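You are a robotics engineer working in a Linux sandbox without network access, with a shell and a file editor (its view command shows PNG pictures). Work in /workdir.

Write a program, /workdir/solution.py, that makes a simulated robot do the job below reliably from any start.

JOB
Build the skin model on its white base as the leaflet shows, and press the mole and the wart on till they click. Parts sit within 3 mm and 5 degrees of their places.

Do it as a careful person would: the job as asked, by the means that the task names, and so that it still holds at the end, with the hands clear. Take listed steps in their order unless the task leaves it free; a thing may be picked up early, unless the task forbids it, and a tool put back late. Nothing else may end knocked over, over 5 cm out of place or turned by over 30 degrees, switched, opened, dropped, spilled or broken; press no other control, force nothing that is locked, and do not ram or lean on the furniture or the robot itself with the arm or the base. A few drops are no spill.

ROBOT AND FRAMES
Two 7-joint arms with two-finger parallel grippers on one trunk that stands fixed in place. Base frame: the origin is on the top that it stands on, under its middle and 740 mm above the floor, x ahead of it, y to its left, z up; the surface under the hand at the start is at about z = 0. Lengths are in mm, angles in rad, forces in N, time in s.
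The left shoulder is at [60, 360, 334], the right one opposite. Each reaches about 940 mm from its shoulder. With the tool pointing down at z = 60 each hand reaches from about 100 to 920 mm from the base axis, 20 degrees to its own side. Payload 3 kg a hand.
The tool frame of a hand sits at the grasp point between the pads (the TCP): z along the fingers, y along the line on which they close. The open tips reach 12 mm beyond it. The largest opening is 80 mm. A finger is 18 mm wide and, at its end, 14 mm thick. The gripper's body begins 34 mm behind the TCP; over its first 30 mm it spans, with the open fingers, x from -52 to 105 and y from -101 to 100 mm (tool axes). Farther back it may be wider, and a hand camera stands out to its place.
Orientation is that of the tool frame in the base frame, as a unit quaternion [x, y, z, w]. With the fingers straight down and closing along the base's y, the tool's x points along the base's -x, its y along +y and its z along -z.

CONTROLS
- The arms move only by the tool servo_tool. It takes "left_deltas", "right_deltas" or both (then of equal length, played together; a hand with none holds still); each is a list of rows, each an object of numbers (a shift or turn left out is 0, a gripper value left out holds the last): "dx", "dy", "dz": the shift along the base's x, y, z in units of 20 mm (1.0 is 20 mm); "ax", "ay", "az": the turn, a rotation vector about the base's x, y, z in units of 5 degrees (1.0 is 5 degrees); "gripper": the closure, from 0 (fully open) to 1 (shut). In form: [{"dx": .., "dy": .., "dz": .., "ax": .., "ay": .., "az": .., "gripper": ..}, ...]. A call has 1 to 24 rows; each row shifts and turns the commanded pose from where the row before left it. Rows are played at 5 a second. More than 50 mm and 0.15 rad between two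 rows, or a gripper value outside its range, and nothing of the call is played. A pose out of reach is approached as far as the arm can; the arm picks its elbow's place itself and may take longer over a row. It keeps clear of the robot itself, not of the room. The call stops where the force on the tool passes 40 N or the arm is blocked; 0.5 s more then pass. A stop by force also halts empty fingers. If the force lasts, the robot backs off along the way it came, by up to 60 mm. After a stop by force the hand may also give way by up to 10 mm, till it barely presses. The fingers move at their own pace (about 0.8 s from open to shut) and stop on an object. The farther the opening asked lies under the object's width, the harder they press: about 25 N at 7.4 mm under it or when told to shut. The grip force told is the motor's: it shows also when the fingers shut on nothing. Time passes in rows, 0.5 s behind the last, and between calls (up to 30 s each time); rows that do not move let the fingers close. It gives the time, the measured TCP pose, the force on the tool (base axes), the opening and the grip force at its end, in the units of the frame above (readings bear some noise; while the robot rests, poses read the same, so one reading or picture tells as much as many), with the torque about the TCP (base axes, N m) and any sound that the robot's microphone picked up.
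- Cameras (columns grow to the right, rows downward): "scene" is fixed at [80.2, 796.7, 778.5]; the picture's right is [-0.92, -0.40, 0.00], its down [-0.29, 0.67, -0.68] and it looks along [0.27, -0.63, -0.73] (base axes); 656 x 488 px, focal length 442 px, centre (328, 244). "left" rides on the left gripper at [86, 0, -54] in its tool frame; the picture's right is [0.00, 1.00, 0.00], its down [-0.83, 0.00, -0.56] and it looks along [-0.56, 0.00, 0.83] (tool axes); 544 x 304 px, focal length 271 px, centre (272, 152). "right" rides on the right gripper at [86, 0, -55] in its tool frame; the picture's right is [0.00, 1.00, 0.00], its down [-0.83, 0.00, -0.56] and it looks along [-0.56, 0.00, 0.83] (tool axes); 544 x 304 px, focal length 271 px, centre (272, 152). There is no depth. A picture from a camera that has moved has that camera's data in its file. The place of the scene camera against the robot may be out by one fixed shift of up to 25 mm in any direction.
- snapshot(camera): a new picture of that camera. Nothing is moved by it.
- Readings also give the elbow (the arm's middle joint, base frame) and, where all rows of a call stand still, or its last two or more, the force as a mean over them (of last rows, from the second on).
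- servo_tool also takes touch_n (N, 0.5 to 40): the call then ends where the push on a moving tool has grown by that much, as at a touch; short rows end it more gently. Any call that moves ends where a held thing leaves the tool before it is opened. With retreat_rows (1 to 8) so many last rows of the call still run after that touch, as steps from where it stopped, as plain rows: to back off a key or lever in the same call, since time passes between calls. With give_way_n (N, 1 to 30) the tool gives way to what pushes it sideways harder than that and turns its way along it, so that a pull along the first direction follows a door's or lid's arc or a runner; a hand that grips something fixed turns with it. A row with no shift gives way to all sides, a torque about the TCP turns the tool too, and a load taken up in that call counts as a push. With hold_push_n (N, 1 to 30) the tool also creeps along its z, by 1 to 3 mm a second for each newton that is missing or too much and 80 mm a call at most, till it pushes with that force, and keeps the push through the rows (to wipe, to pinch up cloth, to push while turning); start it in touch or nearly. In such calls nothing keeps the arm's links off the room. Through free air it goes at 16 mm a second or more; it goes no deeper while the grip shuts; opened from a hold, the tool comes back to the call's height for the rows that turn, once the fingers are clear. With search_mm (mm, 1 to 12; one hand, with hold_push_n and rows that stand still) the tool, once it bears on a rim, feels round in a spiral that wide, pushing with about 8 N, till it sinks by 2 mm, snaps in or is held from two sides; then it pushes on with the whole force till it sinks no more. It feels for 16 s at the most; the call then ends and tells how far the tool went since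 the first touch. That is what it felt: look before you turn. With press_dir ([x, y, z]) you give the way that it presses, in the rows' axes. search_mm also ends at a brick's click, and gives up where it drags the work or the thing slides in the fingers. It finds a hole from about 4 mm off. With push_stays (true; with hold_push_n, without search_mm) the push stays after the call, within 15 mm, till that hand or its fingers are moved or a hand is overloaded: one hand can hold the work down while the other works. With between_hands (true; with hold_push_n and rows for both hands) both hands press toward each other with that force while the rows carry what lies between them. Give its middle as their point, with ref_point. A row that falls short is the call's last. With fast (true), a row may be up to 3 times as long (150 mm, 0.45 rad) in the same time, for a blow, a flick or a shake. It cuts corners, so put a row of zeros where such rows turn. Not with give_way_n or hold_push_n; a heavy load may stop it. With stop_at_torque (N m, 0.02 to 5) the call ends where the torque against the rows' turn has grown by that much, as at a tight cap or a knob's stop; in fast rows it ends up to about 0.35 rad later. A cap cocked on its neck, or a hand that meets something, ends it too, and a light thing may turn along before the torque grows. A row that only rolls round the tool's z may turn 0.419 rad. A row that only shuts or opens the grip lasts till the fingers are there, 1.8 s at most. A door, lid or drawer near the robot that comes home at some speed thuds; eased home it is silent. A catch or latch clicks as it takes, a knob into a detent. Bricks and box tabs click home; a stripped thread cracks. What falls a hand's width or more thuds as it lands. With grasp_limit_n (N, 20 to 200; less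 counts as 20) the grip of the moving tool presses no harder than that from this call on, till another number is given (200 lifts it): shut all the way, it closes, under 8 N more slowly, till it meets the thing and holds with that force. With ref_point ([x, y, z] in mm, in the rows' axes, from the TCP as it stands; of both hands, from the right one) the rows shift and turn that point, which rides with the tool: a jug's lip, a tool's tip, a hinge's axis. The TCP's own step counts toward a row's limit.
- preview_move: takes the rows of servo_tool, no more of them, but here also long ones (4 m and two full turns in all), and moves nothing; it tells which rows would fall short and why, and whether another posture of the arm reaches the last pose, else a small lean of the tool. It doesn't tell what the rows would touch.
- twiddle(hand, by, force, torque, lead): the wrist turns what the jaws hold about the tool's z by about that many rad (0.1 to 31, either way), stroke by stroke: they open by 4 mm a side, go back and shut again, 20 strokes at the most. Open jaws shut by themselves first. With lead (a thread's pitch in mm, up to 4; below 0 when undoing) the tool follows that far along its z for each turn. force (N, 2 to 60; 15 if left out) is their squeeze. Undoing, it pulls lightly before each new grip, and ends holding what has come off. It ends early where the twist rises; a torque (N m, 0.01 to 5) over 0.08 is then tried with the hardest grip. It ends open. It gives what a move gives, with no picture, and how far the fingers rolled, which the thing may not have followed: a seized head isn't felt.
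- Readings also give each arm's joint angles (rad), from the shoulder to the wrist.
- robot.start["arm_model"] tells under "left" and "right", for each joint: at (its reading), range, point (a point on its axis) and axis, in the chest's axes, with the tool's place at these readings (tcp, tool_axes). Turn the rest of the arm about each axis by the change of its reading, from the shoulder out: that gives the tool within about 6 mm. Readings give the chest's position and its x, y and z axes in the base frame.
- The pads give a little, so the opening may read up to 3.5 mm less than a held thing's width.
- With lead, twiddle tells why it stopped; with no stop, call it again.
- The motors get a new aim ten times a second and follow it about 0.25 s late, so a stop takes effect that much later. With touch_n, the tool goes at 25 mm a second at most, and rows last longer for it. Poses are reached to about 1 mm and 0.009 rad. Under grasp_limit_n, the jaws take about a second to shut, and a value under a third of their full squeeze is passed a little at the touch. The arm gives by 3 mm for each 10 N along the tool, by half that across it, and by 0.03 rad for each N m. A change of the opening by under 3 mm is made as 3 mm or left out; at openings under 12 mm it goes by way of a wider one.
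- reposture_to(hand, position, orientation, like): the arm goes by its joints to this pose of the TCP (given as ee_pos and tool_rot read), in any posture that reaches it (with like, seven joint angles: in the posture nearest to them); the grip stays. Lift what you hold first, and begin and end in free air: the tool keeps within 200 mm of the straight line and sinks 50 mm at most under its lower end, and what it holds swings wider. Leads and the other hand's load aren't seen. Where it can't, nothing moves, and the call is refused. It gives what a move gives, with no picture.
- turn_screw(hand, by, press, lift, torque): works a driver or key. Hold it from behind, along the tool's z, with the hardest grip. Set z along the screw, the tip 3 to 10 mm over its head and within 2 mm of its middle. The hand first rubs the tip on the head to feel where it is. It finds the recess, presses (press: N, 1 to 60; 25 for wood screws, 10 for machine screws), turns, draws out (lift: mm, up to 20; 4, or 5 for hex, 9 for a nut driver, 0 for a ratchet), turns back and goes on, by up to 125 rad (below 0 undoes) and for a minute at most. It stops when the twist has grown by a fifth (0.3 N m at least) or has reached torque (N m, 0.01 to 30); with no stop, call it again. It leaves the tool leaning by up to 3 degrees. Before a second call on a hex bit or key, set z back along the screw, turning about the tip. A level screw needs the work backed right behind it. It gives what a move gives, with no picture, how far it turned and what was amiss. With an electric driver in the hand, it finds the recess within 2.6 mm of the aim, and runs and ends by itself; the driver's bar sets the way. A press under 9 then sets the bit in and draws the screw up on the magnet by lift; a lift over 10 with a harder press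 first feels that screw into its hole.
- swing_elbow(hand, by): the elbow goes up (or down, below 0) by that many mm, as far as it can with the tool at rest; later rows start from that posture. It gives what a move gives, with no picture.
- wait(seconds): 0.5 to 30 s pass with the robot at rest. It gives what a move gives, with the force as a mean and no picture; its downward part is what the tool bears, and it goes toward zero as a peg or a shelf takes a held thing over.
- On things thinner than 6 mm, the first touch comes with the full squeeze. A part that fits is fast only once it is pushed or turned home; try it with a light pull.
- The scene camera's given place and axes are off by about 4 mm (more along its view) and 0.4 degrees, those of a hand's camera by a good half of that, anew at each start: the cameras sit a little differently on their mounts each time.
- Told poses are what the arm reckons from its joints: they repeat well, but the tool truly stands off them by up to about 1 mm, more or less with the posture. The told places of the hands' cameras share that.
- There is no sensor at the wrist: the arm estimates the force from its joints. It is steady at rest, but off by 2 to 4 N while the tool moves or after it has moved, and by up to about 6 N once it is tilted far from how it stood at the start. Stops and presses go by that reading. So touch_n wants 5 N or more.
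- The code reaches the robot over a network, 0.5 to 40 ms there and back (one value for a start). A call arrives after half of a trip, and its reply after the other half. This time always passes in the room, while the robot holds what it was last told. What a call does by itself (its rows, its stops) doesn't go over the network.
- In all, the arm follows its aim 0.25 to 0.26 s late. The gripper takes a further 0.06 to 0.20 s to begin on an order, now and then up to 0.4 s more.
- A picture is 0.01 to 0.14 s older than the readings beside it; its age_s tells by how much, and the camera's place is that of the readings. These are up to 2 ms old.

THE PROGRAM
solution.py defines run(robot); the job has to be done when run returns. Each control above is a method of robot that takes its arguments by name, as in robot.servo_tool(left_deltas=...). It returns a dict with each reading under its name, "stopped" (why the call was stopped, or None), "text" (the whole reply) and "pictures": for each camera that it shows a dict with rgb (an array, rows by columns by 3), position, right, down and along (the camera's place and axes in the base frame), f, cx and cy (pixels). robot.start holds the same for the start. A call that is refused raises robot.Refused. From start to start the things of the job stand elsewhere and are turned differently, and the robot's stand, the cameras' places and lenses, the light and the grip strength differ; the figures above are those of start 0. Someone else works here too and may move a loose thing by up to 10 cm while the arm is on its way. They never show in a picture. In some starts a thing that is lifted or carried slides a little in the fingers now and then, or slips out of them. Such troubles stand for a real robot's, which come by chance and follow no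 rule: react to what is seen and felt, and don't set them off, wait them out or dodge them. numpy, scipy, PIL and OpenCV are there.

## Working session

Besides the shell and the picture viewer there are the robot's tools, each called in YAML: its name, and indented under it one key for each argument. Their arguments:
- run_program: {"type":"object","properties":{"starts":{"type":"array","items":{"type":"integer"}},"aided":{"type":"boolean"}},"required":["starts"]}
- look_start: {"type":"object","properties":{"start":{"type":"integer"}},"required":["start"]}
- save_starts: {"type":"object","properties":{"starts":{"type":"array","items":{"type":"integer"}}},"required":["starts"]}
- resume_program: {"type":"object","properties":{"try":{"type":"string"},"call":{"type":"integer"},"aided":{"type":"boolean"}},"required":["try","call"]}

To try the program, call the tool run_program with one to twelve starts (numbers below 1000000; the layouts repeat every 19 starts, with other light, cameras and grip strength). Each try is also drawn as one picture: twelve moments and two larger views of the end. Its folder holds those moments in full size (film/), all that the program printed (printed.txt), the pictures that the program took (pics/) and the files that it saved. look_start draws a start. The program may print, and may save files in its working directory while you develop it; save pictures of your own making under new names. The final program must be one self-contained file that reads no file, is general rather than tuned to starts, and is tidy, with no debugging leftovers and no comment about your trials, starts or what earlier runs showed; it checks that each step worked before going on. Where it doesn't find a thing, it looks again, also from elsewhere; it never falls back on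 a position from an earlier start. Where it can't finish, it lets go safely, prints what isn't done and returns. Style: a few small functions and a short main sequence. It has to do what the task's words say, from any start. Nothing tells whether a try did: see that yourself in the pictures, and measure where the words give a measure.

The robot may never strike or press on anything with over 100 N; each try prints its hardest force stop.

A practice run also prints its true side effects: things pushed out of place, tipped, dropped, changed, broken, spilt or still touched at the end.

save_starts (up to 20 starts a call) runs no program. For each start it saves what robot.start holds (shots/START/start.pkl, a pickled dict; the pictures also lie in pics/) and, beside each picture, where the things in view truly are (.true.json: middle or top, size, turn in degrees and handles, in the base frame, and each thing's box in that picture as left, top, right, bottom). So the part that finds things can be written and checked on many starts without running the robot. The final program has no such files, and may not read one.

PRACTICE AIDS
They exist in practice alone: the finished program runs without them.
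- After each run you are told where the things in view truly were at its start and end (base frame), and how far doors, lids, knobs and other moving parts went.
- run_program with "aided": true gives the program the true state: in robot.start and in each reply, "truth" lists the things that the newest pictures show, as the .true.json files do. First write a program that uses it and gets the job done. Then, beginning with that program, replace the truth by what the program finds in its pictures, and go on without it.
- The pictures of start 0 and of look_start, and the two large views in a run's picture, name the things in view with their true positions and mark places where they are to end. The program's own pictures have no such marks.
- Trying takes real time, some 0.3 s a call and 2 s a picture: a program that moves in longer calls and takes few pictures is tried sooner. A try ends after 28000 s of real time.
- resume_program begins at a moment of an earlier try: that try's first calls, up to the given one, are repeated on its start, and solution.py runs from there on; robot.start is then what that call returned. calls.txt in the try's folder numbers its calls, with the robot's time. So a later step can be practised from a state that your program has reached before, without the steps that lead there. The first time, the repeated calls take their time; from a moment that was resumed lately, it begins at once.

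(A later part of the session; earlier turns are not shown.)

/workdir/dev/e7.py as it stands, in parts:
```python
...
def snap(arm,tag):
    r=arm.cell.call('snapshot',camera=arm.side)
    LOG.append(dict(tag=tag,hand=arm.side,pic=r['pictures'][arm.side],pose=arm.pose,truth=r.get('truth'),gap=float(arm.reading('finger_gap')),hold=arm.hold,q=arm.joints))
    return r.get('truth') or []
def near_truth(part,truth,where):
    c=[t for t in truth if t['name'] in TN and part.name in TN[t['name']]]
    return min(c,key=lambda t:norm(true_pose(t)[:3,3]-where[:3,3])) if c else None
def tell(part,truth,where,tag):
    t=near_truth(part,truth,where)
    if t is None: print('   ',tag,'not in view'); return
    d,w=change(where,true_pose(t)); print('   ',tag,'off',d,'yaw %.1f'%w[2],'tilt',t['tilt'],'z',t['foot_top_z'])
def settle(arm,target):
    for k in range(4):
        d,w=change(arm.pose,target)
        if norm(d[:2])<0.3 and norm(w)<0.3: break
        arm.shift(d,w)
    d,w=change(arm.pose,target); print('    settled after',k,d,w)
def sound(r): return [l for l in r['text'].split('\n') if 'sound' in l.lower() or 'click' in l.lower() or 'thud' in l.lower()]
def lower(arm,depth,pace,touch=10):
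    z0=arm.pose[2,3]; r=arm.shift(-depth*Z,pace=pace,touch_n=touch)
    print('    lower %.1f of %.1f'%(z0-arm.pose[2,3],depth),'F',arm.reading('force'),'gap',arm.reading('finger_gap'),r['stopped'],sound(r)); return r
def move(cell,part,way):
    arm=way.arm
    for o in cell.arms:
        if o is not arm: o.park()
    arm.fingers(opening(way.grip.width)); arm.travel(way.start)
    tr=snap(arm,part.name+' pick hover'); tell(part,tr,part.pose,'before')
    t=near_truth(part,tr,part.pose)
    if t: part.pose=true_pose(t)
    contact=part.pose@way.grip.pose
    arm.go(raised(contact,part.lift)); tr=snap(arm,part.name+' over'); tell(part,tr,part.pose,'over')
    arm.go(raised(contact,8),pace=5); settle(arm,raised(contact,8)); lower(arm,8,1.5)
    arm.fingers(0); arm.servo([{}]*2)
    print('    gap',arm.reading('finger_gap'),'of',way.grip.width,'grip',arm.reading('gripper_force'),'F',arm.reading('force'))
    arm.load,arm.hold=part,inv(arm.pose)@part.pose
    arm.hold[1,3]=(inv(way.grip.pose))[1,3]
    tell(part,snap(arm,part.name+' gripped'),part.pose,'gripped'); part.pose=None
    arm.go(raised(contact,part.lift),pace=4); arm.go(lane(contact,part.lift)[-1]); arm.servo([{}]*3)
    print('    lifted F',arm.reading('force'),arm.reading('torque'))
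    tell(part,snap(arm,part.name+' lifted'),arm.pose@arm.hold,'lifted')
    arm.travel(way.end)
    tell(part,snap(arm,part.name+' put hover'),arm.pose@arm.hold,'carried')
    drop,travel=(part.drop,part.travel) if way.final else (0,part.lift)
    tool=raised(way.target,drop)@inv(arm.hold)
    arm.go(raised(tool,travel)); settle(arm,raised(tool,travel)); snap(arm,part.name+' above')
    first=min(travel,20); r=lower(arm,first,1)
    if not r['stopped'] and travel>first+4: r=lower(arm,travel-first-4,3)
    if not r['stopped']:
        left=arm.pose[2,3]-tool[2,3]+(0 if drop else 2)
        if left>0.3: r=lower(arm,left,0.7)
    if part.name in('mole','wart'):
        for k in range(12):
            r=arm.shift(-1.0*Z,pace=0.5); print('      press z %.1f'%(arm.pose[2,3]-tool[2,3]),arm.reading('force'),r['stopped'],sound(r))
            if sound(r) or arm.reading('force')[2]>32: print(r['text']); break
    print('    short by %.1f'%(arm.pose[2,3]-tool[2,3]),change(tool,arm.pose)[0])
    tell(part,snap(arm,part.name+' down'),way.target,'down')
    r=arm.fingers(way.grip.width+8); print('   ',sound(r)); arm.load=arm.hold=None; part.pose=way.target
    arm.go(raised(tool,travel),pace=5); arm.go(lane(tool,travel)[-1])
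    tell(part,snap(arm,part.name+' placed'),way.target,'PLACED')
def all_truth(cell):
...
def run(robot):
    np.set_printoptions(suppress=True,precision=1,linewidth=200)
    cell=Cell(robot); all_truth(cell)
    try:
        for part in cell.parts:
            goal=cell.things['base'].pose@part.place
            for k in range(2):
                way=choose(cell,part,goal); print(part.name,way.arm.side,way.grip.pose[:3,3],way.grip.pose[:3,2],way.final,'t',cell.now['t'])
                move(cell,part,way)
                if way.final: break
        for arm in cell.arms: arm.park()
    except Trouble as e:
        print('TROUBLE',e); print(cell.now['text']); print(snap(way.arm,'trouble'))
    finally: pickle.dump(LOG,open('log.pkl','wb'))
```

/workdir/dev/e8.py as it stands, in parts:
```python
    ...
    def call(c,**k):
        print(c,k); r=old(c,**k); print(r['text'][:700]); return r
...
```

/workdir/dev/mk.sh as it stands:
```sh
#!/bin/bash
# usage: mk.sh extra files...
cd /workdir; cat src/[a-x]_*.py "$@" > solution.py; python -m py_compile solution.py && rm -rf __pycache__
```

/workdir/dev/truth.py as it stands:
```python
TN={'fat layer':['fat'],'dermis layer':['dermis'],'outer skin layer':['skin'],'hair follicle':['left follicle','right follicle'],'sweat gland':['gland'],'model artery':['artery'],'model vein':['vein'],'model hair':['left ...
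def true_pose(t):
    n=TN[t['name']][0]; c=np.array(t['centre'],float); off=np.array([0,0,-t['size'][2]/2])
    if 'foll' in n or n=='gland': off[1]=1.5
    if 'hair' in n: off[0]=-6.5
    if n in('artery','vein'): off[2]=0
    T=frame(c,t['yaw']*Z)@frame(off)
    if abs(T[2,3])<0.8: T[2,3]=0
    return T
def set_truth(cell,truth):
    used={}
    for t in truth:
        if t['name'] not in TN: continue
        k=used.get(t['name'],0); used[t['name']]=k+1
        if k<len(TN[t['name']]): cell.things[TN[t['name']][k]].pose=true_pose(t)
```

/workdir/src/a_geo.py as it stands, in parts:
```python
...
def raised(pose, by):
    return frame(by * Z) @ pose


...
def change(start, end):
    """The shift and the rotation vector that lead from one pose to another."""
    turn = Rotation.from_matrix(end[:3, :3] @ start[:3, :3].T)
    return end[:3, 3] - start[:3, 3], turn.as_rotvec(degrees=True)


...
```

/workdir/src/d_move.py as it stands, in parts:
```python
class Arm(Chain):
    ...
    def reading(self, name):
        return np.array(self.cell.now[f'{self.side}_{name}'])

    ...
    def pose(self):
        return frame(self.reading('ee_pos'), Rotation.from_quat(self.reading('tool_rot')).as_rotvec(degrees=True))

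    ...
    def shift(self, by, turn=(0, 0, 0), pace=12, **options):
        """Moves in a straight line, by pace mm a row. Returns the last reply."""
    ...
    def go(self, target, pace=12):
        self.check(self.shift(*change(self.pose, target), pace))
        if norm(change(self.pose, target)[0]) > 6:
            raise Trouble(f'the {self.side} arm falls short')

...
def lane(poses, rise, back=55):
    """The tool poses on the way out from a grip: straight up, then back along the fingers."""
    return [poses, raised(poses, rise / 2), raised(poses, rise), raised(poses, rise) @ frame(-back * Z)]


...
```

```bash
cd /workdir; cut -c1-220 runs/012_start5/printed.txt | head -230
```

```text
fat right [ 8.  0. 26.] [ 0.  0. -1.] True t 37.8
    before off [0. 0. 0.] yaw 0.0 tilt 0 z [0.0, 30.0]
    over off [-37. -63.   0.] yaw 0.0 tilt 0 z [0.0, 30.0]
    settled after 3 [ 0.4 -1.4 -6.2] [ 0.  -0.1 -0.1]
    lower 0.2 of 8.0 F [0.1 1.6 2.9] gap 68.0 stopped in row 5 (right hand): the force on the tool changed by as much as was asked; the commanded pose now lies on the row's line, as far along as the tool got []
    gap 0.0 of 50 grip 18.4 F [1.4 1.2 2.9]
    gripped off [-40. -53.   0.] yaw 10.0 tilt 0 z [0.0, 30.0]
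    lifted F [-0.7  1.8  0.9] [-0.1 -0.3  0.1]
    lifted off [-41.5 -53.1 -65.6] yaw 10.0 tilt 0 z [0.0, 30.0]
    carried off [ -95.2  208.  -164.1] yaw 124.0 tilt 0 z [0.0, 30.0]
    settled after 3 [-0.3 -0.3  0.2] [-0.1  0.1 -0.1]
    lower 20.5 of 20.0 F [-1.2  1.3  1. ] gap 0.0 None []
    lower 83.9 of 83.0 F [-0.9  0.   2.2] gap 0.0 None []
    lower 4.1 of 4.4 F [ 0.5 -0.4  1.2] gap 0.0 None []
    short by -1.7 [ 0.5 -0.3 -1.7]
    down off [-95. 208. -16.] yaw 124.0 tilt 0 z [0.0, 30.0]
    []
    PLACED off [-95. 208. -16.] yaw 124.0 tilt 0 z [0.0, 30.0]
artery right [0. 0. 7.] [ 0.  0. -1.] True t 91.0
    before off [0. 0. 0.] yaw 0.0 tilt 9 z [12.0, 28.0]
    over off [0. 0. 0.] yaw 0.0 tilt 9 z [12.0, 28.0]
    settled after 1 [-0.1  0.  -0.1] [-0.1  0.1  0.2]
    lower 7.9 of 8.0 F [-0.3  0.8  1.9] gap 68.0 None []
    gap 49.3 of 50 grip 25.4 F [-0.6  0.9  2. ]
    gripped off [1. 0. 0.] yaw 0.0 tilt 9 z [12.0, 28.0]
    lifted F [-0.9  0.7  0.5] [-0.  -0.1 -0. ]
    lifted off [ 0.9 -0.8 -0.9] yaw -0.6 tilt 9 z [91.0, 108.0]
    carried off [ 1.1 -0.2 -0.4] yaw -0.4 tilt 21 z [108.0, 127.0]
    settled after 3 [-0.2 -0.5 -0.7] [ 0.2 -0.2 -0.2]
    lower 11.6 of 12.0 F [-0.6  0.4  1.1] gap 49.3 None []
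    lower 1.3 of 1.1 F [-1.2  0.   1.9] gap 49.3 None []
    short by -0.2 [ 0.1  0.3 -0.2]
    down off [1. 0. 6.] yaw 0.0 tilt 21 z [43.0, 61.0]
    []
    PLACED off [  1.   0. -21.] yaw 0.0 tilt 21 z [16.0, 34.0]
vein right [-1.5  0.   6.8] [ 0.2  0.  -1. ] True t 130.8
    before off [0. 0. 0.] yaw 0.0 tilt 9 z [12.0, 28.0]
    over off [0. 0. 0.] yaw 0.0 tilt 9 z [12.0, 28.0]
    settled after 2 [-0.1  0.1  0.6] [-0.  -0.2  0.1]
    lower 7.2 of 8.0 F [-0.6 -0.9  0. ] gap 68.3 None []
    gap 49.3 of 50 grip 25.0 F [-0.5 -0.9  0.3]
    gripped off [0. 0. 0.] yaw 0.0 tilt 9 z [12.0, 28.0]
    lifted F [-0.9 -0.9  1.8] [ 0.1 -0.1  0. ]
    lifted off [-0.4 -0.1 -1.3] yaw 0.0 tilt 9 z [89.0, 105.0]
    carried off [0.9 0.2 0. ] yaw -0.6 tilt 3 z [113.0, 128.0]
    settled after 3 [-0.2  0.4 -0.1] [ 0.4  0.1 -0. ]
    lower 11.8 of 12.0 F [-0.9  1.2  1.1] gap 49.3 None []
    short by 0.3 [-0.1 -0.4  0.3]
    down off [1. 1. 8.] yaw 0.0 tilt 3 z [46.0, 61.0]
    []
    PLACED off [ -1.   0. -21.] yaw 0.0 tilt 2 z [18.0, 32.0]
dermis right [-20.   0.  34.] [ 0.  0. -1.] True t 173.3
    before off [0. 0. 0.] yaw 0.0 tilt 0 z [0.0, 44.0]
    over off [0. 0. 0.] yaw 0.0 tilt 0 z [0.0, 44.0]
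    settled after 0 [ 0.   0.1 -0. ] [0.2 0.  0.1]
    lower 7.7 of 8.0 F [0.9 1.5 0.7] gap 68.3 None []
    gap 50.0 of 50 grip 25.2 F [-0.3  1.4  0.6]
    gripped off [0. 0. 0.] yaw 0.0 tilt 0 z [0.0, 44.0]
    lifted F [-1.5  0.4 -3.4] [ 0.  -0.2  0. ]
    lifted off [0.7 0.5 0.2] yaw 0.0 tilt 0 z [79.0, 123.0]
    carried off [ 0.7 -1.9 -0.2] yaw 0.1 tilt 0 z [177.0, 222.0]
    settled after 3 [-0.2  0.3  0.9] [ 0.2  0.1 -0.2]
    lower 20.6 of 20.0 F [-4.7  3.6 -1.3] gap 50.0 None []
    lower 52.2 of 53.0 F [-2.6  0.9 -2.1] gap 50.0 None []
    lower 5.7 of 5.3 F [-1.8  0.2 -1.7] gap 50.0 None []
    short by -2.4 [-0.3  0.3 -2.4]
    down off [ 1. -1. -3.] yaw 0.0 tilt 0 z [43.0, 88.0]
    []
    PLACED off [  0.   0. -22.] yaw 0.0 tilt 0 z [24.0, 68.0]
left follicle right [ 0.  0. 38.] [ 0.  0. -1.] True t 217.8
    before off [0. 0. 0.] yaw 0.0 tilt 0 z [0.0, 34.0]
    over off [0. 0. 0.] yaw 0.0 tilt 0 z [0.0, 34.0]
    settled after 3 [ 0.   0.2 -0.1] [ 0.2  0.1 -0.3]
    lower 7.9 of 8.0 F [-1.3 -0.2  0.6] gap 46.9 None []
    gap 28.2 of 28.6 grip 25.5 F [-1.2 -0.2  0.8]
    gripped off [1. 0. 0.] yaw 0.0 tilt 0 z [0.0, 34.0]
    lifted F [-1.   0.1 -1.5] [ 0.1 -0.2  0. ]
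    lifted off [ 0.8  0.3 -0.6] yaw 0.2 tilt 0 z [79.0, 113.0]
    carried off [ 1.3 -0.3 -0.8] yaw 0.1 tilt 1 z [151.0, 185.0]
    settled after 3 [-0.4  0.2  0.3] [ 0.2  0.1 -0.4]
    lower 20.4 of 20.0 F [-0.6  0.6  1.4] gap 28.2 None []
    lower 3.9 of 4.0 F [-1.8 -0.2  1.2] gap 28.2 None []
    lower 3.3 of 3.4 F [-0.4  0.7  0.3] gap 28.2 None []
    short by 0.1 [ 0.2 -0.1  0.1]
    down off [ 1.3  0.  13. ] yaw 1.0 tilt 1 z [68.0, 103.0]
    []
    PLACED off [  0.3   0.  -22. ] yaw 1.0 tilt 0 z [34.0, 68.0]
gland right [ 0.  0. 38.] [ 0.  0. -1.] True t 255.4
    before off [0. 0. 0.] yaw 0.0 tilt 0 z [0.0, 34.0]
    over off [0. 0. 0.] yaw 0.0 tilt 0 z [0.0, 34.0]
    settled after 3 [-0.7 -0.4 -0.1] [ 0.  -0.1  0.1]
    lower 7.9 of 8.0 F [-1.5  1.2  0.3] gap 46.2 None []
    gap 27.9 of 28.6 grip 25.1 F [-1.6  1.2  0.3]
    gripped off [0. 0. 0.] yaw 0.0 tilt 0 z [0.0, 34.0]
    lifted F [-1.3  2.1 -0.6] [-0.2 -0.1 -0. ]
    lifted off [-0.  -1.3  0.3] yaw 0.0 tilt 0 z [79.0, 114.0]
    carried off [ 1.5  0.1 -0.5] yaw -0.1 tilt 1 z [151.0, 185.0]
    settled after 3 [0.7 0.4 1.1] [0.3 0.2 0. ]
    lower 20.5 of 20.0 F [-0.4 -0.4  1.1] gap 27.9 None []
    lower 3.8 of 4.0 F [-0.8  1.2  0.7] gap 27.9 None []
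    lower 2.8 of 2.6 F [-0.2  1.2  0.1] gap 27.9 None []
    short by -0.2 [-0.3 -0.2 -0.2]
    down off [ 1.4  0.  12. ] yaw 0.0 tilt 1 z [68.0, 102.0]
    []
    PLACED off [ -0.6   0.  -22. ] yaw 0.0 tilt 0 z [34.0, 68.0]
right follicle right [ 0.  0. 38.] [ 0.  0. -1.] True t 300.2
    before off [0. 0. 0.] yaw 0.0 tilt 0 z [0.0, 34.0]
    over off [0. 0. 0.] yaw 0.0 tilt 0 z [0.0, 34.0]
    settled after 3 [0.9 0.  0.8] [0.3 0.1 0.3]
    lower 7.8 of 8.0 F [-0.6  0.1  0.7] gap 46.9 None []
    gap 28.2 of 28.6 grip 25.1 F [-0.6  0.1  0.7]
    gripped off [1. 0. 0.] yaw 0.0 tilt 0 z [0.0, 34.0]
    lifted F [-0.2  0.   0.7] [0.1 0.1 0.1]
    lifted off [ 1.7 -0.4 -0.5] yaw 0.0 tilt 1 z [80.0, 115.0]
    carried off [-0.1  0.4 -2. ] yaw -0.6 tilt 1 z [150.0, 184.0]
    settled after 3 [ 0.  -0.1  0.1] [-0.2 -0.  -0. ]
    lower 21.2 of 20.0 F [0.2 1.2 1.1] gap 28.2 None []
    lower 3.7 of 4.0 F [-0.6  1.8  1.2] gap 28.2 None []
    lower 3.1 of 3.0 F [-0.4  1.1  0.4] gap 28.2 None []
    short by -0.1 [ 0.4  0.4 -0.1]
    down off [ 0.4  1.  11. ] yaw 0.0 tilt 1 z [67.0, 101.0]
    []
    PLACED off [  0.3  -0.  -22. ] yaw -1.0 tilt 0 z [34.0, 68.0]
skin right [ 0.  0. 20.] [ 0.  0. -1.] True t 342.9
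    before off [0. 0. 0.] yaw 0.0 tilt 0 z [0.0, 14.0]
    over off [0. 0. 0.] yaw 0.0 tilt 0 z [0.0, 14.0]
    settled after 3 [0.1 0.  0.4] [0.1 0.3 0.2]
    lower 7.2 of 8.0 F [-0.7  0.8  0.5] gap 68.3 None []
    gap 49.3 of 50 grip 24.4 F [-1.1  0.7  0.7]
    gripped off [1. 1. 0.] yaw 0.0 tilt 0 z [0.0, 14.0]
    lifted F [ 1.   0.1 -2.2] [ 0.1  0.1 -0.1]
    lifted off [ 0.9  0.7 -0.6] yaw -0.5 tilt 0 z [79.0, 94.0]
    carried off [ 1.  -1.5 -0.7] yaw -0.1 tilt 1 z [176.0, 191.0]
    settled after 3 [0.1 0.3 0.5] [0.5 0.2 0. ]
    lower 9.7 of 20.0 F [-0.6 -0.1 -1.5] gap 49.3 stopped in row 14 (right hand): the force on the tool changed by as much as was asked; the commanded pose now lies on the row's line, as far along as the tool got []
    short by 22.8 [-0.2  0.3 22.8]
    down off [ 1. -1. 22.] yaw 0.0 tilt 1 z [111.0, 126.0]
    []
    PLACED off [  1.  -1. -22.] yaw 0.0 tilt 0 z [68.0, 82.0]
left hair right [ 1.  0. 71.] [ 0.  0. -1.] True t 381.7
    before off [0. 0. 0.] yaw 0.0 tilt 2 z [8.0, 105.0]
    over off [0. 0. 0.] yaw 0.0 tilt 2 z [8.0, 105.0]
    settled after 0 [-0.  -0.1  0.1] [ 0. -0. -0.]
    lower 8.1 of 8.0 F [-0.4 -0.1  0.2] gap 25.5 None []
    gap 6.5 of 7 grip 24.4 F [-0.1  0.   0.4]
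    gripped off [0. 0. 0.] yaw 0.0 tilt 2 z [8.0, 105.0]
    lifted F [-0.6  1.   0.5] [-0.1 -0.1 -0.1]
    lifted off [ 0.1 -0.7 -0.5] yaw 0.0 tilt 2 z [103.0, 200.0]
    carried off [0.8 0.4 0.3] yaw -0.4 tilt 2 z [167.0, 264.0]
    settled after 0 [ 0.3 -0.1  1. ] [-0.2 -0.2  0.2]
    lower 20.6 of 20.0 F [-1.4  2.   0.7] gap 6.5 None []
    lower 22.0 of 22.0 F [-2.3  0.9  1.4] gap 6.5 None []
    lower 4.3 of 4.4 F [-1.9  0.4  0.6] gap 6.5 None []
    short by -1.9 [ 0.2 -0.5 -1.9]
    down off [ 0.9  0.5 -2. ] yaw 0.0 tilt 2 z [64.0, 161.0]
    []
    PLACED off [  1.   -1.5 -24. ] yaw -1.0 tilt 3 z [41.0, 138.0]
right hair right [ 1.  0. 71.] [ 0.  0. -1.] True t 420.5
    before off [0. 0. 0.] yaw 0.0 tilt 2 z [8.0, 105.0]
    over off [0. 0. 0.] yaw 0.0 tilt 2 z [8.0, 105.0]
    settled after 3 [ 0.2 -0.3  0.7] [-0.2  0.1  0.1]
    lower 7.7 of 8.0 F [-0.7  1.2  0.7] gap 25.2 None []
    gap 6.5 of 7 grip 25.5 F [-0.8  1.2  0.6]
    gripped off [-1.1 -0.1  0. ] yaw 1.0 tilt 2 z [8.0, 105.0]
    lifted F [-0.7  1.1  0.5] [-0.1 -0.1  0. ]
    lifted off [-0.3 -0.1 -0.4] yaw 0.6 tilt 2 z [103.0, 200.0]
    carried off [ 0.6  1.2 -0.7] yaw 0.8 tilt 2 z [166.0, 264.0]
    settled after 1 [ 0.2 -0.1  0.2] [ 0.1 -0.2  0.2]
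    lower 20.6 of 20.0 F [-0.4  0.8 -0.2] gap 6.5 None []
    lower 22.6 of 22.0 F [-1.  -0.1 -0.1] gap 6.5 None []
    lower 4.9 of 4.6 F [-0.4 -0.8  1.1] gap 6.5 None []
    short by -2.3 [-0.4 -0.8 -2.3]
    down off [-0.1  0.5 -3. ] yaw 0.0 tilt 2 z [63.0, 160.0]
    []
    PLACED off [ -0.1  -0.5 -24. ] yaw 0.0 tilt 1 z [42.0, 138.0]
mole right [ 0.  0. 20.] [ 0.  0. -1.] True t 463.4
    before off [0. 0. 0.] yaw 0.0 tilt 0 z [0.0, 16.0]
    over off [0. 0. 0.] yaw 0.0 tilt 0 z [0.0, 16.0]
    settled after 0 [ 0.2  0.  -0.2] [-0.1 -0.1  0.1]
    lower 8.2 of 8.0 F [-1.1  2.   0.4] gap 40.5 None []
    gap 19.7 of 22 grip 25.0 F [-0.8  1.1  0.7]
    gripped off [2. 0. 0.] yaw 0.0 tilt 1 z [0.0, 16.0]
    lifted F [-1.3  0.8  0.6] [-0.1 -0.2  0. ]
    lifted off [ 2.2 -0.8  0.2] yaw -0.5 tilt 1 z [80.0, 96.0]
    carried off [ 1.2 -0.4 -1.6] yaw -0.1 tilt 1 z [178.0, 195.0]
    settled after 3 [0.3 0.6 0.1] [-0.1  0.4 -0.3]
    lower 15.0 of 20.0 F [-1.2  0.1  1.7] gap 19.7 stopped in row 20 (right hand): the force on the tool changed by as much as was asked; the commanded pose now lies on the row's line, as far along as the tool got []
      press z 4.8 [-1.4 -0.1  4.2] None []
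      press z 4.8 [-1.7 -0.9  6.8] None []
      press z 4.7 [-0.3 -0.3  8.8] None []
      press z 4.7 [-3.  -0.7 11.3] None []
      press z 4.7 [-2.8 -0.9 11.3] None []
      press z 4.7 [-1.3 -2.1 13.6] None []
      press z 4.6 [-4.6 -2.5 16.3] None []
      press z 4.6 [-2.4 -3.7 18.7] None []
      press z 4.5 [-3.3 -2.7 20.8] None []
      press z 3.5 [-4.9 -6.7 22.4] None []
      press z 3.5 [-5.4 -7.6 25.2] None []
      press z 3.5 [-6.2 -8.6 27.6] None []
    short by 3.5 [-0.6  0.1  3.5]
    down off [0. 0. 3.] yaw -0.0 tilt 1 z [106.0, 123.0]
    []
TROUBLE the right arm falls short
t: 513.6
left_ee_pos: [280.4, 629.1, 399.8]
left_tool_rot: [-0.423, 0.906, -0.001, -0.001]
left_force: [1.1, 0.8, -0.4]
left_torque: [-0.12, 0.15, 0.12]
left_finger_gap: 79.9
left_gripper_force: 0.0
left_joint angles: [-0.89, -0.67, 0.005, 2.519, 0.003, 1.295, -0.014]
left_elbow: [-23.0, 256.9, 633.0]
right_ee_pos: [293.6, 16.8, 133.7]
right_tool_rot: [-0.706, 0.708, -0.002, 0.002]
right_force: [-0.2, -0.3, -0.3]
right_torque: [0.06, 0.01, -0.05]
right_finger_gap: 30.3
right_gripper_force: 0.0
right_joint angles: [0.953, 0.072, 0.063, 2.592, -0.023, 0.476, -0.534]
right_elbow: [116.1, -272.0, 643.0]
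right joints allow a turn about the tool's z of: [2.618, -3.142]
chest position: [-0.0, -0.1, 334.1]
chest axes: [[1.0, 0.0, 0.0], [0.0, 1.0, 0.0], [0.0, 0.0, 1.0]]
stops so far: 1, the hardest at 48 N
[{'name': 'fat layer', 'centre': [189.0, 158.0, 15.0], 'size': [160.0, 50.0, 30.0], 'yaw': 34.0, 'tilt': 0, 'foot_top_z': [0.0, 30.0]}, {'name': 'dermis layer', 'centre': [284.0, -50.0, 46.0], 'size': [160.0, 50.0, 44.0]
```

```bash
cd /workdir; python - <<'E'
s=open('dev/e7.py').read()
s=s.replace("""tell(part,tr,part.pose,'over')
""","""tell(part,tr,part.pose,'over')
    t=near_truth(part,tr,part.pose)
    if t is None or norm(change(true_pose(t),part.pose)[0])>3:
        arm.go(lane(contact,part.lift)[-1]); arm.go(raised(arm.pose,60)); t=near_truth(part,snap(arm,part.name+' moved'),part.pose); part.pose=true_pose(t); return False
""")
s=s.replace("""def sound(r): return [l for l in r['text'].split('\\n') if 'sound' in l.lower() or 'click' in l.lower() or 'thud' in l.lower()]""",
"""def sound(r): return [l for l in r['text'].split('\\n') if not l.startswith(('t:','left_','right_','chest','stops so','stopped','left joints','right joints'))]""")
s=s.replace("r['stopped'],sound(r)); return r","(r['stopped'] or '')[:60],sound(r)); return r")
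a=s.index("    first=min(travel,20)"); b=s.index("    print('    short by")
s=s[:a]+'''    for k in range(8):
        left=arm.pose[2,3]-tool[2,3]
        if left<0.8: break
        if left>travel-12: r=lower(arm,min(left,15),1,12)
        elif left>8: r=lower(arm,left-4,2.5,14)
        else: r=lower(arm,left+(0 if drop else 1),0.7,12)
        if r['stopped'] and left-(arm.pose[2,3]-tool[2,3])<0.5: break
    if part.name in('mole','wart') and way.final:
        pushed=0
        for k in range(18):
            r=arm.shift(-1.0*Z,pace=0.5); pushed+=1; print('      press z %.1f'%(arm.pose[2,3]-tool[2,3]),arm.reading('force'),r['stopped'],sound(r))
            if sound(r) or arm.reading('force')[2]>34 or r['stopped']: print(r['text']); print([k for k in r]); break
        arm.shift(0.3*max(0,arm.reading('force')[2])*Z,pace=2)
'''+s[b:]
s=s.replace("way.target,'PLACED')","way.target,'PLACED'); return way.final")
s=s.replace("""                move(cell,part,way)
                if way.final: break""","""                if move(cell,part,way): break""").replace("for k in range(2):\n                way","for k in range(3):\n                way")
s=s.replace("settle(arm,raised(contact,8)); ","").replace("for k in range(4):\n        d,w","for k in range(2):\n        d,w").replace("norm(d[:2])<0.3 and norm(w)<0.3","norm(d[:2])<0.5 and norm(w)<0.4")
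s=s.replace("print('TROUBLE',e); print(cell.now['text']); print(snap(way.arm,'trouble'))","print('TROUBLE',e); print(cell.now['text']); tell(part,snap(way.arm,'trouble'),way.arm.pose,'trouble'); cell.call('snapshot',camera='scene')")
open('dev/e7.py','w').write(s)
E
dev/mk.sh dev/truth.py dev/e7.py
```

```text
(no output)
```

run_program:
  starts: [3,8,12,24]
  aided: true

```text
start 3: the program ran to its end; ended at 43 s after 32 calls; force stops 0; side effects: none; picture: runs/013_start3/film.png
truly, at the start (base frame, mm): fat layer middle [243.0, 261.0, 15.0], turned 1.0 degrees; dermis layer middle [480.0, -462.0, 22.0], turned -33.0 degrees; outer skin layer middle [420.0, 257.0, 7.0], turned -83.0 degrees; hair follicle middle [409.0, -281.0, 17.0], turned 113.0 degrees; hair follicle middle [385.0, 553.0, 17.0], turned 145.0 degrees; sweat gland middle [365.0, 370.0, 17.0], turned -13.0 degrees; model artery middle [482.0, -221.0, 20.0], turned -92.0 degrees; model vein middle [481.0, -266.0, 20.0], turned -92.0 degrees; model hair middle [485.0, -319.0, 56.0], turned -32.0 degrees; model hair middle [483.0, -363.0, 56.0], turned -32.0 degrees; model mole middle [354.0, 234.0, 8.0], turned -73.0 degrees; model wart middle [423.0, -86.0, 8.0], turned 145.0 degrees; leaflet middle [657.0, -11.0, 133.0], turned -92.0 degrees; model parts rest middle [480.0, -287.0, 16.0], turned -92.0 degrees; model wipes tub middle [749.0, -550.0, 70.0], turned -102.0 degrees; skin model base middle [276.0, 50.0, 58.0], turned -90.0 degrees
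truly, at the end (base frame, mm): fat layer middle [243.0, 261.0, 15.0], turned 1.0 degrees; dermis layer middle [480.0, -462.0, 22.0], turned -33.0 degrees; outer skin layer middle [420.0, 257.0, 7.0], turned -83.0 degrees; hair follicle middle [409.0, -281.0, 17.0], turned 113.0 degrees; hair follicle middle [385.0, 553.0, 17.0], turned 145.0 degrees; sweat gland middle [365.0, 370.0, 17.0], turned -13.0 degrees; model artery middle [482.0, -221.0, 20.0], turned -92.0 degrees; model vein middle [481.0, -266.0, 20.0], turned -92.0 degrees; model hair middle [485.0, -319.0, 56.0], turned -32.0 degrees; model hair middle [483.0, -363.0, 56.0], turned -32.0 degrees; model mole middle [354.0, 234.0, 8.0], turned -73.0 degrees; model wart middle [423.0, -86.0, 8.0], turned 145.0 degrees; leaflet middle [657.0, -11.0, 133.0], turned -92.0 degrees; skin model base middle [276.0, 50.0, 58.0], turned -90.0 degrees; model parts rest middle [480.0, -287.0, 16.0], turned -92.0 degrees
fat right [ 8.  0. 26.] [ 0.  0. -1.] True t 33.5
TROUBLE reposture_to was refused: it found no way there; nothing moved
t: 42.8
left_ee_pos: [280.0, 630.0, 399.9]
left_tool_rot: [-0.423, 0.906, 0.001, 0.002]
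left_force: [-0.2, -0.1, 1.3]
left_torque: [0.0, -0.04, 0.01]
left_finger_gap: 80.0
left_gripper_force: 0.1
left_joint angles: [-0.897, -0.672, 0.009, 2.52, 0.007, 1.29, -0.017]
left_elbow: [-21.9, 256.1, 633.1]
right_ee_pos: [495.8, 52.5, 266.5]
right_tool_rot: [0.906, -0.419, 0.05, -0.024]
right_force: [-1.0, 0.5, 0.9]
right_torque: [-0.01, -0.05, -0.02]
right_finger_gap: 68.0
right_gripper_force: 0.0
right_joint angles: [0.625, 0.185, 0.155, 2.028, -0.138, 0.853, -1.412]
right_elbow: [165.0, -269.0, 630.0]
chest position: [0.1, -0.0, 334.0]
chest axes: [[1.0, 0.0002, 0.0], [-0.0002, 1.0, 0.0], [0.0, 0.0, 1.0]]
    trouble off [-252.8  208.5 -266.5] yaw 8.9 tilt 0 z [0.0, 30.0]

start 8: the program ran to its end; ended at 547 s after 420 calls; force stops 0; side effects: none; picture: runs/013_start8/film.png
truly, at the start (base frame, mm): fat layer middle [265.0, 156.0, 15.0], turned -49.0 degrees; dermis layer middle [462.0, -95.0, 22.0], turned 78.0 degrees; outer skin layer middle [463.0, 88.0, 7.0], turned -161.0 degrees; hair follicle middle [446.0, -305.0, 17.0], turned 98.0 degrees; hair follicle middle [512.0, 267.0, 17.0], turned 132.0 degrees; model artery middle [407.0, -376.0, 20.0], turned -116.0 degrees; model vein middle [388.0, -416.0, 20.0], turned -116.0 degrees; model hair middle [370.0, -466.0, 56.0], turned -56.0 degrees; model hair middle [351.0, -506.0, 56.0], turned -56.0 degrees; model wart middle [482.0, -382.0, 8.0], turned 169.0 degrees; leaflet middle [673.0, -1.0, 133.0], turned -88.0 degrees; model parts rest middle [378.0, -435.0, 16.0], turned -116.0 degrees; skin model base middle [276.0, -50.0, 58.0], turned -90.0 degrees
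truly, at the end (base frame, mm): fat layer middle [285.0, -50.0, 33.0], turned -90.0 degrees; dermis layer middle [284.0, -50.0, 70.0], turned -90.0 degrees; outer skin layer middle [284.0, -49.0, 99.0], turned -90.0 degrees; hair follicle middle [271.0, -9.0, 75.0], turned -91.0 degrees; hair follicle middle [270.0, -89.0, 75.0], turned -90.0 degrees; sweat gland middle [270.0, -50.0, 75.0], turned -90.0 degrees; model artery middle [283.0, -30.0, 48.0], turned 90.0 degrees; model vein middle [284.0, -70.0, 48.0], turned -90.0 degrees; model hair middle [272.0, -17.0, 114.0], turned -90.0 degrees; model hair middle [272.0, -97.0, 114.0], turned -91.0 degrees; model mole middle [294.0, 18.0, 115.0], turned -135.0 degrees; model wart middle [294.0, -118.0, 115.0], turned 60.0 degrees; model parts rest middle [378.0, -435.0, 16.0], turned -116.0 degrees
0. 0. 0.] yaw 0.0 tilt 0 z [0.0, 16.0]
    lower 8.0 of 8.0 F [ 1.1 -0.7  1. ] gap 39.7  []
    gap 20.1 of 22 grip 43.9 F [ 1.1 -0.8  1.2]
    gripped off [0. 0. 0.] yaw 0.0 tilt 0 z [0.0, 16.0]
    lifted F [ 0.5 -0.8  0.1] [ 0.1 -0.1  0. ]
    lifted off [0.3 0.3 0.1] yaw -0.1 tilt 0 z [76.0, 92.0]
    carried off [0.2 0.3 0.3] yaw 0.1 tilt 0 z [174.0, 191.0]
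    settled after 1 [-0.2 -0.4 -0. ] [-0.2  0.2 -0.1]
    lower 14.2 of 15.0 F [ 0.4  1.2 -0.3] gap 20.1  []
    lower 2.0 of 6.8 F [0.  2.5 0.7] gap 20.1 stopped in row 10 (left hand): the force on the tool changed []
    lower 0.0 of 4.8 F [0.3 2.6 1. ] gap 20.1 stopped in row 7 (left hand): the force on the tool changed  []
      press z 3.8 [0.  3.  2.4] None []
      press z 3.7 [-0.6  3.6  5.1] None []
      press z 3.7 [-1.3  4.6  7.7] None []
      press z 3.7 [-1.3  4.6  7.6] None []
      press z 3.7 [-2.   5.7 10.2] None []
      press z 3.6 [-2.7  6.7 12.9] None []
      press z 3.6 [-3.4  7.6 15.5] None []
      press z 3.5 [-4.   8.4 18. ] None []
      press z 3.5 [-4.6  9.  20.6] None []
      press z 2.7 [-4.6  8.8 20.5] None ['heard: snap']
t: 533.1
left_ee_pos: [294.7, -118.4, 126.9]
left_tool_rot: [0.98, 0.0, -0.199, -0.004]
left_force: [-4.6, 8.8, 20.5]
left_torque: [-0.13, 0.16, 0.02]
left_finger_gap: 20.1
left_gripper_force: 44.0
left_joint angles: [0.88, 0.38, 0.152, 2.112, 0.36, 0.906, -2.374]
left_elbow: [173.1, 202.9, 597.1]
right_ee_pos: [280.1, -630.4, 399.8]
right_tool_rot: [0.423, 0.906, 0.0, -0.001]
right_force: [1.3, -0.4, 0.1]
right_torque: [-0.07, 0.15, 0.01]
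right_finger_gap: 15.3
right_gripper_force: 0.1
right_joint angles: [-0.901, -0.667, 0.01, 2.517, 0.007, 1.293, -0.023]
right_elbow: [-21.0, -256.9, 633.0]
left joints allow a turn about the tool's z of: [2.094, -4.712]
chest position: [-0.1, -0.1, 334.1]
chest axes: [[1.0, 0.0, 0.0002], [0.0, 1.0, -0.0001], [-0.0002, 0.0001, 1.0]]
heard: snap
['stopped', 'text', 't', 'left_ee_pos', 'left_tool_rot', 'left_force', 'left_torque', 'left_finger_gap', 'left_gripper_force', 'left_joint angles', 'left_elbow', 'right_ee_pos', 'right_tool_rot', 'right_force', 'right_torque', 'right_finger_gap', 'right_gripper_force', 'right_joint angles', 'right_elbow', "left joints allow a turn about the tool's z of", 'chest position', 'chest axes', 'heard', 'truth', 'pictures']
    short by 2.6 [ 0.3 -0.3  2.6]
    down off [0. 0. 3.] yaw -0.0 tilt 0 z [106.0, 123.0]
    []
    PLACED off [0. 0. 3.] yaw -0.0 tilt 0 z [107.0, 123.0]

start 12: the program ran to its end; ended at 535 s after 421 calls; force stops 0; side effects: none; picture: runs/013_start12/film.png
truly, at the start (base frame, mm): fat layer middle [476.0, 131.0, 15.0], turned -90.0 degrees; dermis layer middle [184.0, -117.0, 22.0], turned -101.0 degrees; outer skin layer middle [354.0, 535.0, 7.0], turned -99.0 degrees; hair follicle middle [467.0, -131.0, 17.0], turned -87.0 degrees; hair follicle middle [369.0, 235.0, 17.0], turned 155.0 degrees; sweat gland middle [453.0, 256.0, 17.0], turned 93.0 degrees; model artery middle [365.0, -28.0, 20.0], turned -107.0 degrees; model vein middle [352.0, -71.0, 20.0], turned -107.0 degrees; model hair middle [342.0, -123.0, 56.0], turned -47.0 degrees; model hair middle [329.0, -165.0, 56.0], turned -47.0 degrees; model mole middle [509.0, 498.0, 8.0], turned 114.0 degrees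; model wart middle [259.0, -296.0, 8.0], turned -144.0 degrees; leaflet middle [669.0, 51.0, 133.0], turned -105.0 degrees; model parts rest middle [346.0, -91.0, 16.0], turned -107.0 degrees; model wipes tub middle [749.0, -450.0, 70.0], turned -102.0 degrees; skin model base middle [276.0, 150.0, 58.0], turned -90.0 degrees
truly, at the end (base frame, mm): fat layer middle [284.0, 151.0, 33.0], turned -90.0 degrees; dermis layer middle [284.0, 150.0, 70.0], turned -90.0 degrees; outer skin layer middle [284.0, 150.0, 99.0], turned -90.0 degrees; hair follicle middle [271.0, 191.0, 75.0], turned -90.0 degrees; hair follicle middle [270.0, 111.0, 75.0], turned -90.0 degrees; sweat gland middle [271.0, 150.0, 75.0], turned -91.0 degrees; model artery middle [283.0, 170.0, 48.0], turned -90.0 degrees; model vein middle [283.0, 130.0, 48.0], turned 90.0 degrees; model hair middle [272.0, 182.0, 114.0], turned -89.0 degrees; model hair middle [272.0, 102.0, 114.0], turned -92.0 degrees; model mole middle [294.0, 218.0, 115.0], turned 106.0 degrees; model wart middle [294.0, 82.0, 115.0], turned -163.0 degrees
. 0.] yaw 0.0 tilt 0 z [0.0, 16.0]
    over off [0. 0. 0.] yaw 0.0 tilt 0 z [0.0, 16.0]
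    lower 8.4 of 8.0 F [-0.4  0.9  1.2] gap 40.2  []
    gap 20.4 of 22 grip 25.8 F [-0.5  0.9  1.3]
    gripped off [0. 0. 0.] yaw 0.0 tilt 0 z [0.0, 16.0]
    lifted F [-0.9  0.6  1.6] [-0.2  0.   0.1]
    lifted off [ 0.4 -0.3  0.2] yaw -0.1 tilt 0 z [80.0, 96.0]
    carried off [ 0.  -0.1 -0.3] yaw -0.2 tilt 0 z [179.0, 195.0]
    settled after 0 [0.3 0.3 0.9] [ 0.   0.1 -0. ]
    lower 13.9 of 15.0 F [0.  1.4 0. ] gap 20.4  []
    lower 1.1 of 6.2 F [0.6 0.4 1.5] gap 20.4 stopped in row 8 (left hand): the force on the tool changed  []
    lower 0.0 of 5.1 F [1.2 1.4 2.2] gap 20.4 stopped in row 8 (left hand): the force on the tool changed  []
      press z 4.1 [1.  1.6 4.2] None []
      press z 4.0 [2.1 2.3 6.7] None []
      press z 4.0 [-0.2  3.6 10.1] None []
      press z 4.0 [ 0.   3.7 10.1] None []
      press z 3.9 [ 0.6  4.3 12.5] None []
      press z 3.9 [ 0.1  5.1 15.4] None []
      press z 3.8 [-0.7  5.9 18.4] None []
      press z 3.6 [-1.2  3.8 20.1] None []
      press z 1.7 [-2.8  6.5 20.4] None ['heard: snap']
t: 524.6
left_ee_pos: [293.9, 81.9, 124.7]
left_tool_rot: [0.001, 0.995, -0.003, -0.104]
left_force: [-2.8, 6.5, 20.4]
left_torque: [0.09, 0.04, 0.22]
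left_finger_gap: 20.4
left_gripper_force: 25.3
left_joint angles: [0.737, -0.047, 0.101, 2.744, 0.29, 0.6, 0.586]
left_elbow: [104.0, 309.0, 653.9]
right_ee_pos: [280.1, -629.3, 400.1]
right_tool_rot: [0.422, 0.906, -0.002, 0.001]
right_force: [1.1, -1.2, -1.1]
right_torque: [-0.04, 0.21, -0.26]
right_finger_gap: 36.4
right_gripper_force: 0.0
right_joint angles: [-0.894, -0.674, 0.007, 2.522, 0.002, 1.292, -0.016]
right_elbow: [-23.1, -256.1, 632.2]
left joints allow a turn about the tool's z of: [4.189, -1.396]
chest position: [-0.0, -0.0, 334.1]
chest axes: [[1.0, 0.0, 0.0002], [0.0, 1.0, 0.0], [-0.0002, 0.0, 1.0]]
heard: snap
['stopped', 'text', 't', 'left_ee_pos', 'left_tool_rot', 'left_force', 'left_torque', 'left_finger_gap', 'left_gripper_force', 'left_joint angles', 'left_elbow', 'right_ee_pos', 'right_tool_rot', 'right_force', 'right_torque', 'right_finger_gap', 'right_gripper_force', 'right_joint angles', 'right_elbow', "left joints allow a turn about the tool's z of", 'chest position', 'chest axes', 'heard', 'truth', 'pictures']
    short by 1.6 [-0.1 -0.1  1.6]
    down off [0. 0. 3.] yaw 2.0 tilt 0 z [107.0, 123.0]
    []
    PLACED off [0. 0. 3.] yaw 2.0 tilt 0 z [107.0, 123.0]

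start 24: the program ran to its end; ended at 520 s after 396 calls; force stops 1, the hardest at 44 N; side effects: none; picture: runs/013_start24/film.png
truly, at the start (base frame, mm): fat layer middle [230.0, 211.0, 15.0], turned 24.0 degrees; dermis layer middle [528.0, -318.0, 22.0], turned 95.0 degrees; outer skin layer middle [455.0, 134.0, 7.0], turned 148.0 degrees; hair follicle middle [442.0, -163.0, 17.0], turned 11.0 degrees; hair follicle middle [408.0, 323.0, 17.0], turned -15.0 degrees; sweat gland middle [448.0, -86.0, 17.0], turned 134.0 degrees; model artery middle [439.0, -355.0, 20.0], turned -100.0 degrees; model vein middle [431.0, -399.0, 20.0], turned -100.0 degrees; model hair middle [428.0, -452.0, 56.0], turned -40.0 degrees; model hair middle [420.0, -496.0, 56.0], turned -40.0 degrees; model mole middle [497.0, 248.0, 8.0], turned 70.0 degrees; model wart middle [385.0, -269.0, 8.0], turned -34.0 degrees; leaflet middle [673.0, 16.0, 133.0], turned -87.0 degrees; model parts rest middle [427.0, -420.0, 16.0], turned -100.0 degrees
truly, at the end (base frame, mm): fat layer middle [285.0, -49.0, 33.0], turned -90.0 degrees; dermis layer middle [285.0, -49.0, 70.0], turned -90.0 degrees; outer skin layer middle [285.0, -49.0, 99.0], turned -90.0 degrees; hair follicle middle [271.0, -9.0, 75.0], turned -90.0 degrees; hair follicle middle [271.0, -89.0, 75.0], turned -90.0 degrees; sweat gland middle [271.0, -50.0, 75.0], turned -90.0 degrees; model artery middle [285.0, -29.0, 48.0], turned -90.0 degrees; model vein middle [284.0, -69.0, 48.0], turned -90.0 degrees; model hair middle [273.0, -17.0, 114.0], turned -90.0 degrees; model hair middle [273.0, -97.0, 114.0], turned -92.0 degrees; model mole middle [294.0, 18.0, 115.0],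 turned 62.0 degrees; model wart middle [294.0, -118.0, 115.0], turned -45.0 degrees
.0, 16.0]
    over off [0. 0. 0.] yaw 0.0 tilt 0 z [0.0, 16.0]
    lower 8.1 of 8.0 F [ 1.5 -1.3  1.6] gap 40.2  []
    gap 20.7 of 22 grip 34.8 F [1.  0.5 1.5]
    gripped off [0. 0. 0.] yaw 0.0 tilt 0 z [0.0, 16.0]
    lifted F [1.8 0.5 0.2] [-0.1  0.1 -0.3]
    lifted off [-0.2 -0.3 -0.1] yaw -0.6 tilt 1 z [79.0, 95.0]
    carried off [-0.1  0.  -0.1] yaw 0.1 tilt 0 z [178.0, 194.0]
    settled after 0 [-0.2  0.2  0.3] [ 0.1 -0.1  0.1]
    lower 14.7 of 15.0 F [0.2 1.  2.2] gap 20.7  []
    lower 1.4 of 6.0 F [-0.4 -0.6  2.3] gap 20.7 stopped in row 9 (right hand): the force on the tool changed []
    lower 0.0 of 4.6 F [ 0.  -0.3  1.9] gap 20.7 stopped in row 5 (right hand): the force on the tool changed []
      press z 3.6 [-0.6 -0.4  4.1] None []
      press z 3.5 [-1.5 -1.1  7.2] None []
      press z 3.5 [-1.9  0.5  9.7] None []
      press z 3.4 [-3.1 -1.8 12.8] None []
      press z 3.4 [-3.1 -1.6 13. ] None []
      press z 3.4 [-3.6 -0.6 15.5] None []
      press z 3.3 [-3.  -4.2 18.6] None []
      press z 2.3 [-6.4 -1.9 19.2] None ['heard: snap']
t: 510.1
left_ee_pos: [280.9, 629.5, 399.4]
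left_tool_rot: [-0.423, 0.906, 0.0, -0.001]
left_force: [0.0, -2.1, -0.2]
left_torque: [0.34, 0.1, -0.04]
left_finger_gap: 80.0
left_gripper_force: 0.1
left_joint angles: [-0.894, -0.668, 0.007, 2.519, 0.005, 1.293, -0.016]
left_elbow: [-22.2, 256.9, 633.3]
right_ee_pos: [294.6, -117.7, 126.2]
right_tool_rot: [-0.002, 0.995, 0.002, -0.103]
right_force: [-6.4, -1.9, 19.2]
right_torque: [-0.21, 0.15, -0.14]
right_finger_gap: 20.7
right_gripper_force: 35.4
right_joint angles: [0.682, -0.115, 0.091, 2.82, 0.279, 0.6, 0.524]
right_elbow: [90.1, -326.1, 657.1]
right joints allow a turn about the tool's z of: [1.571, -4.189]
chest position: [0.2, -0.0, 334.0]
chest axes: [[1.0, 0.0, 0.0002], [0.0, 1.0, -0.0001], [-0.0002, 0.0001, 1.0]]
heard: snap
stops so far: 1, the hardest at 44 N
['stopped', 'text', 't', 'left_ee_pos', 'left_tool_rot', 'left_force', 'left_torque', 'left_finger_gap', 'left_gripper_force', 'left_joint angles', 'left_elbow', 'right_ee_pos', 'right_tool_rot', 'right_force', 'right_torque', 'right_finger_gap', 'right_gripper_force', 'right_joint angles', 'right_elbow', "right joints allow a turn about the tool's z of", 'chest position', 'chest axes', 'heard', 'stops so far', 'truth', 'pictures']
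    short by 2.3 [0.4 0.4 2.3]
    down off [0. 0. 3.] yaw -0.0 tilt 0 z [107.0, 123.0]
    []
    PLACED off [0. 0. 3.] yaw -0.0 tilt 0 z [107.0, 123.0]
```

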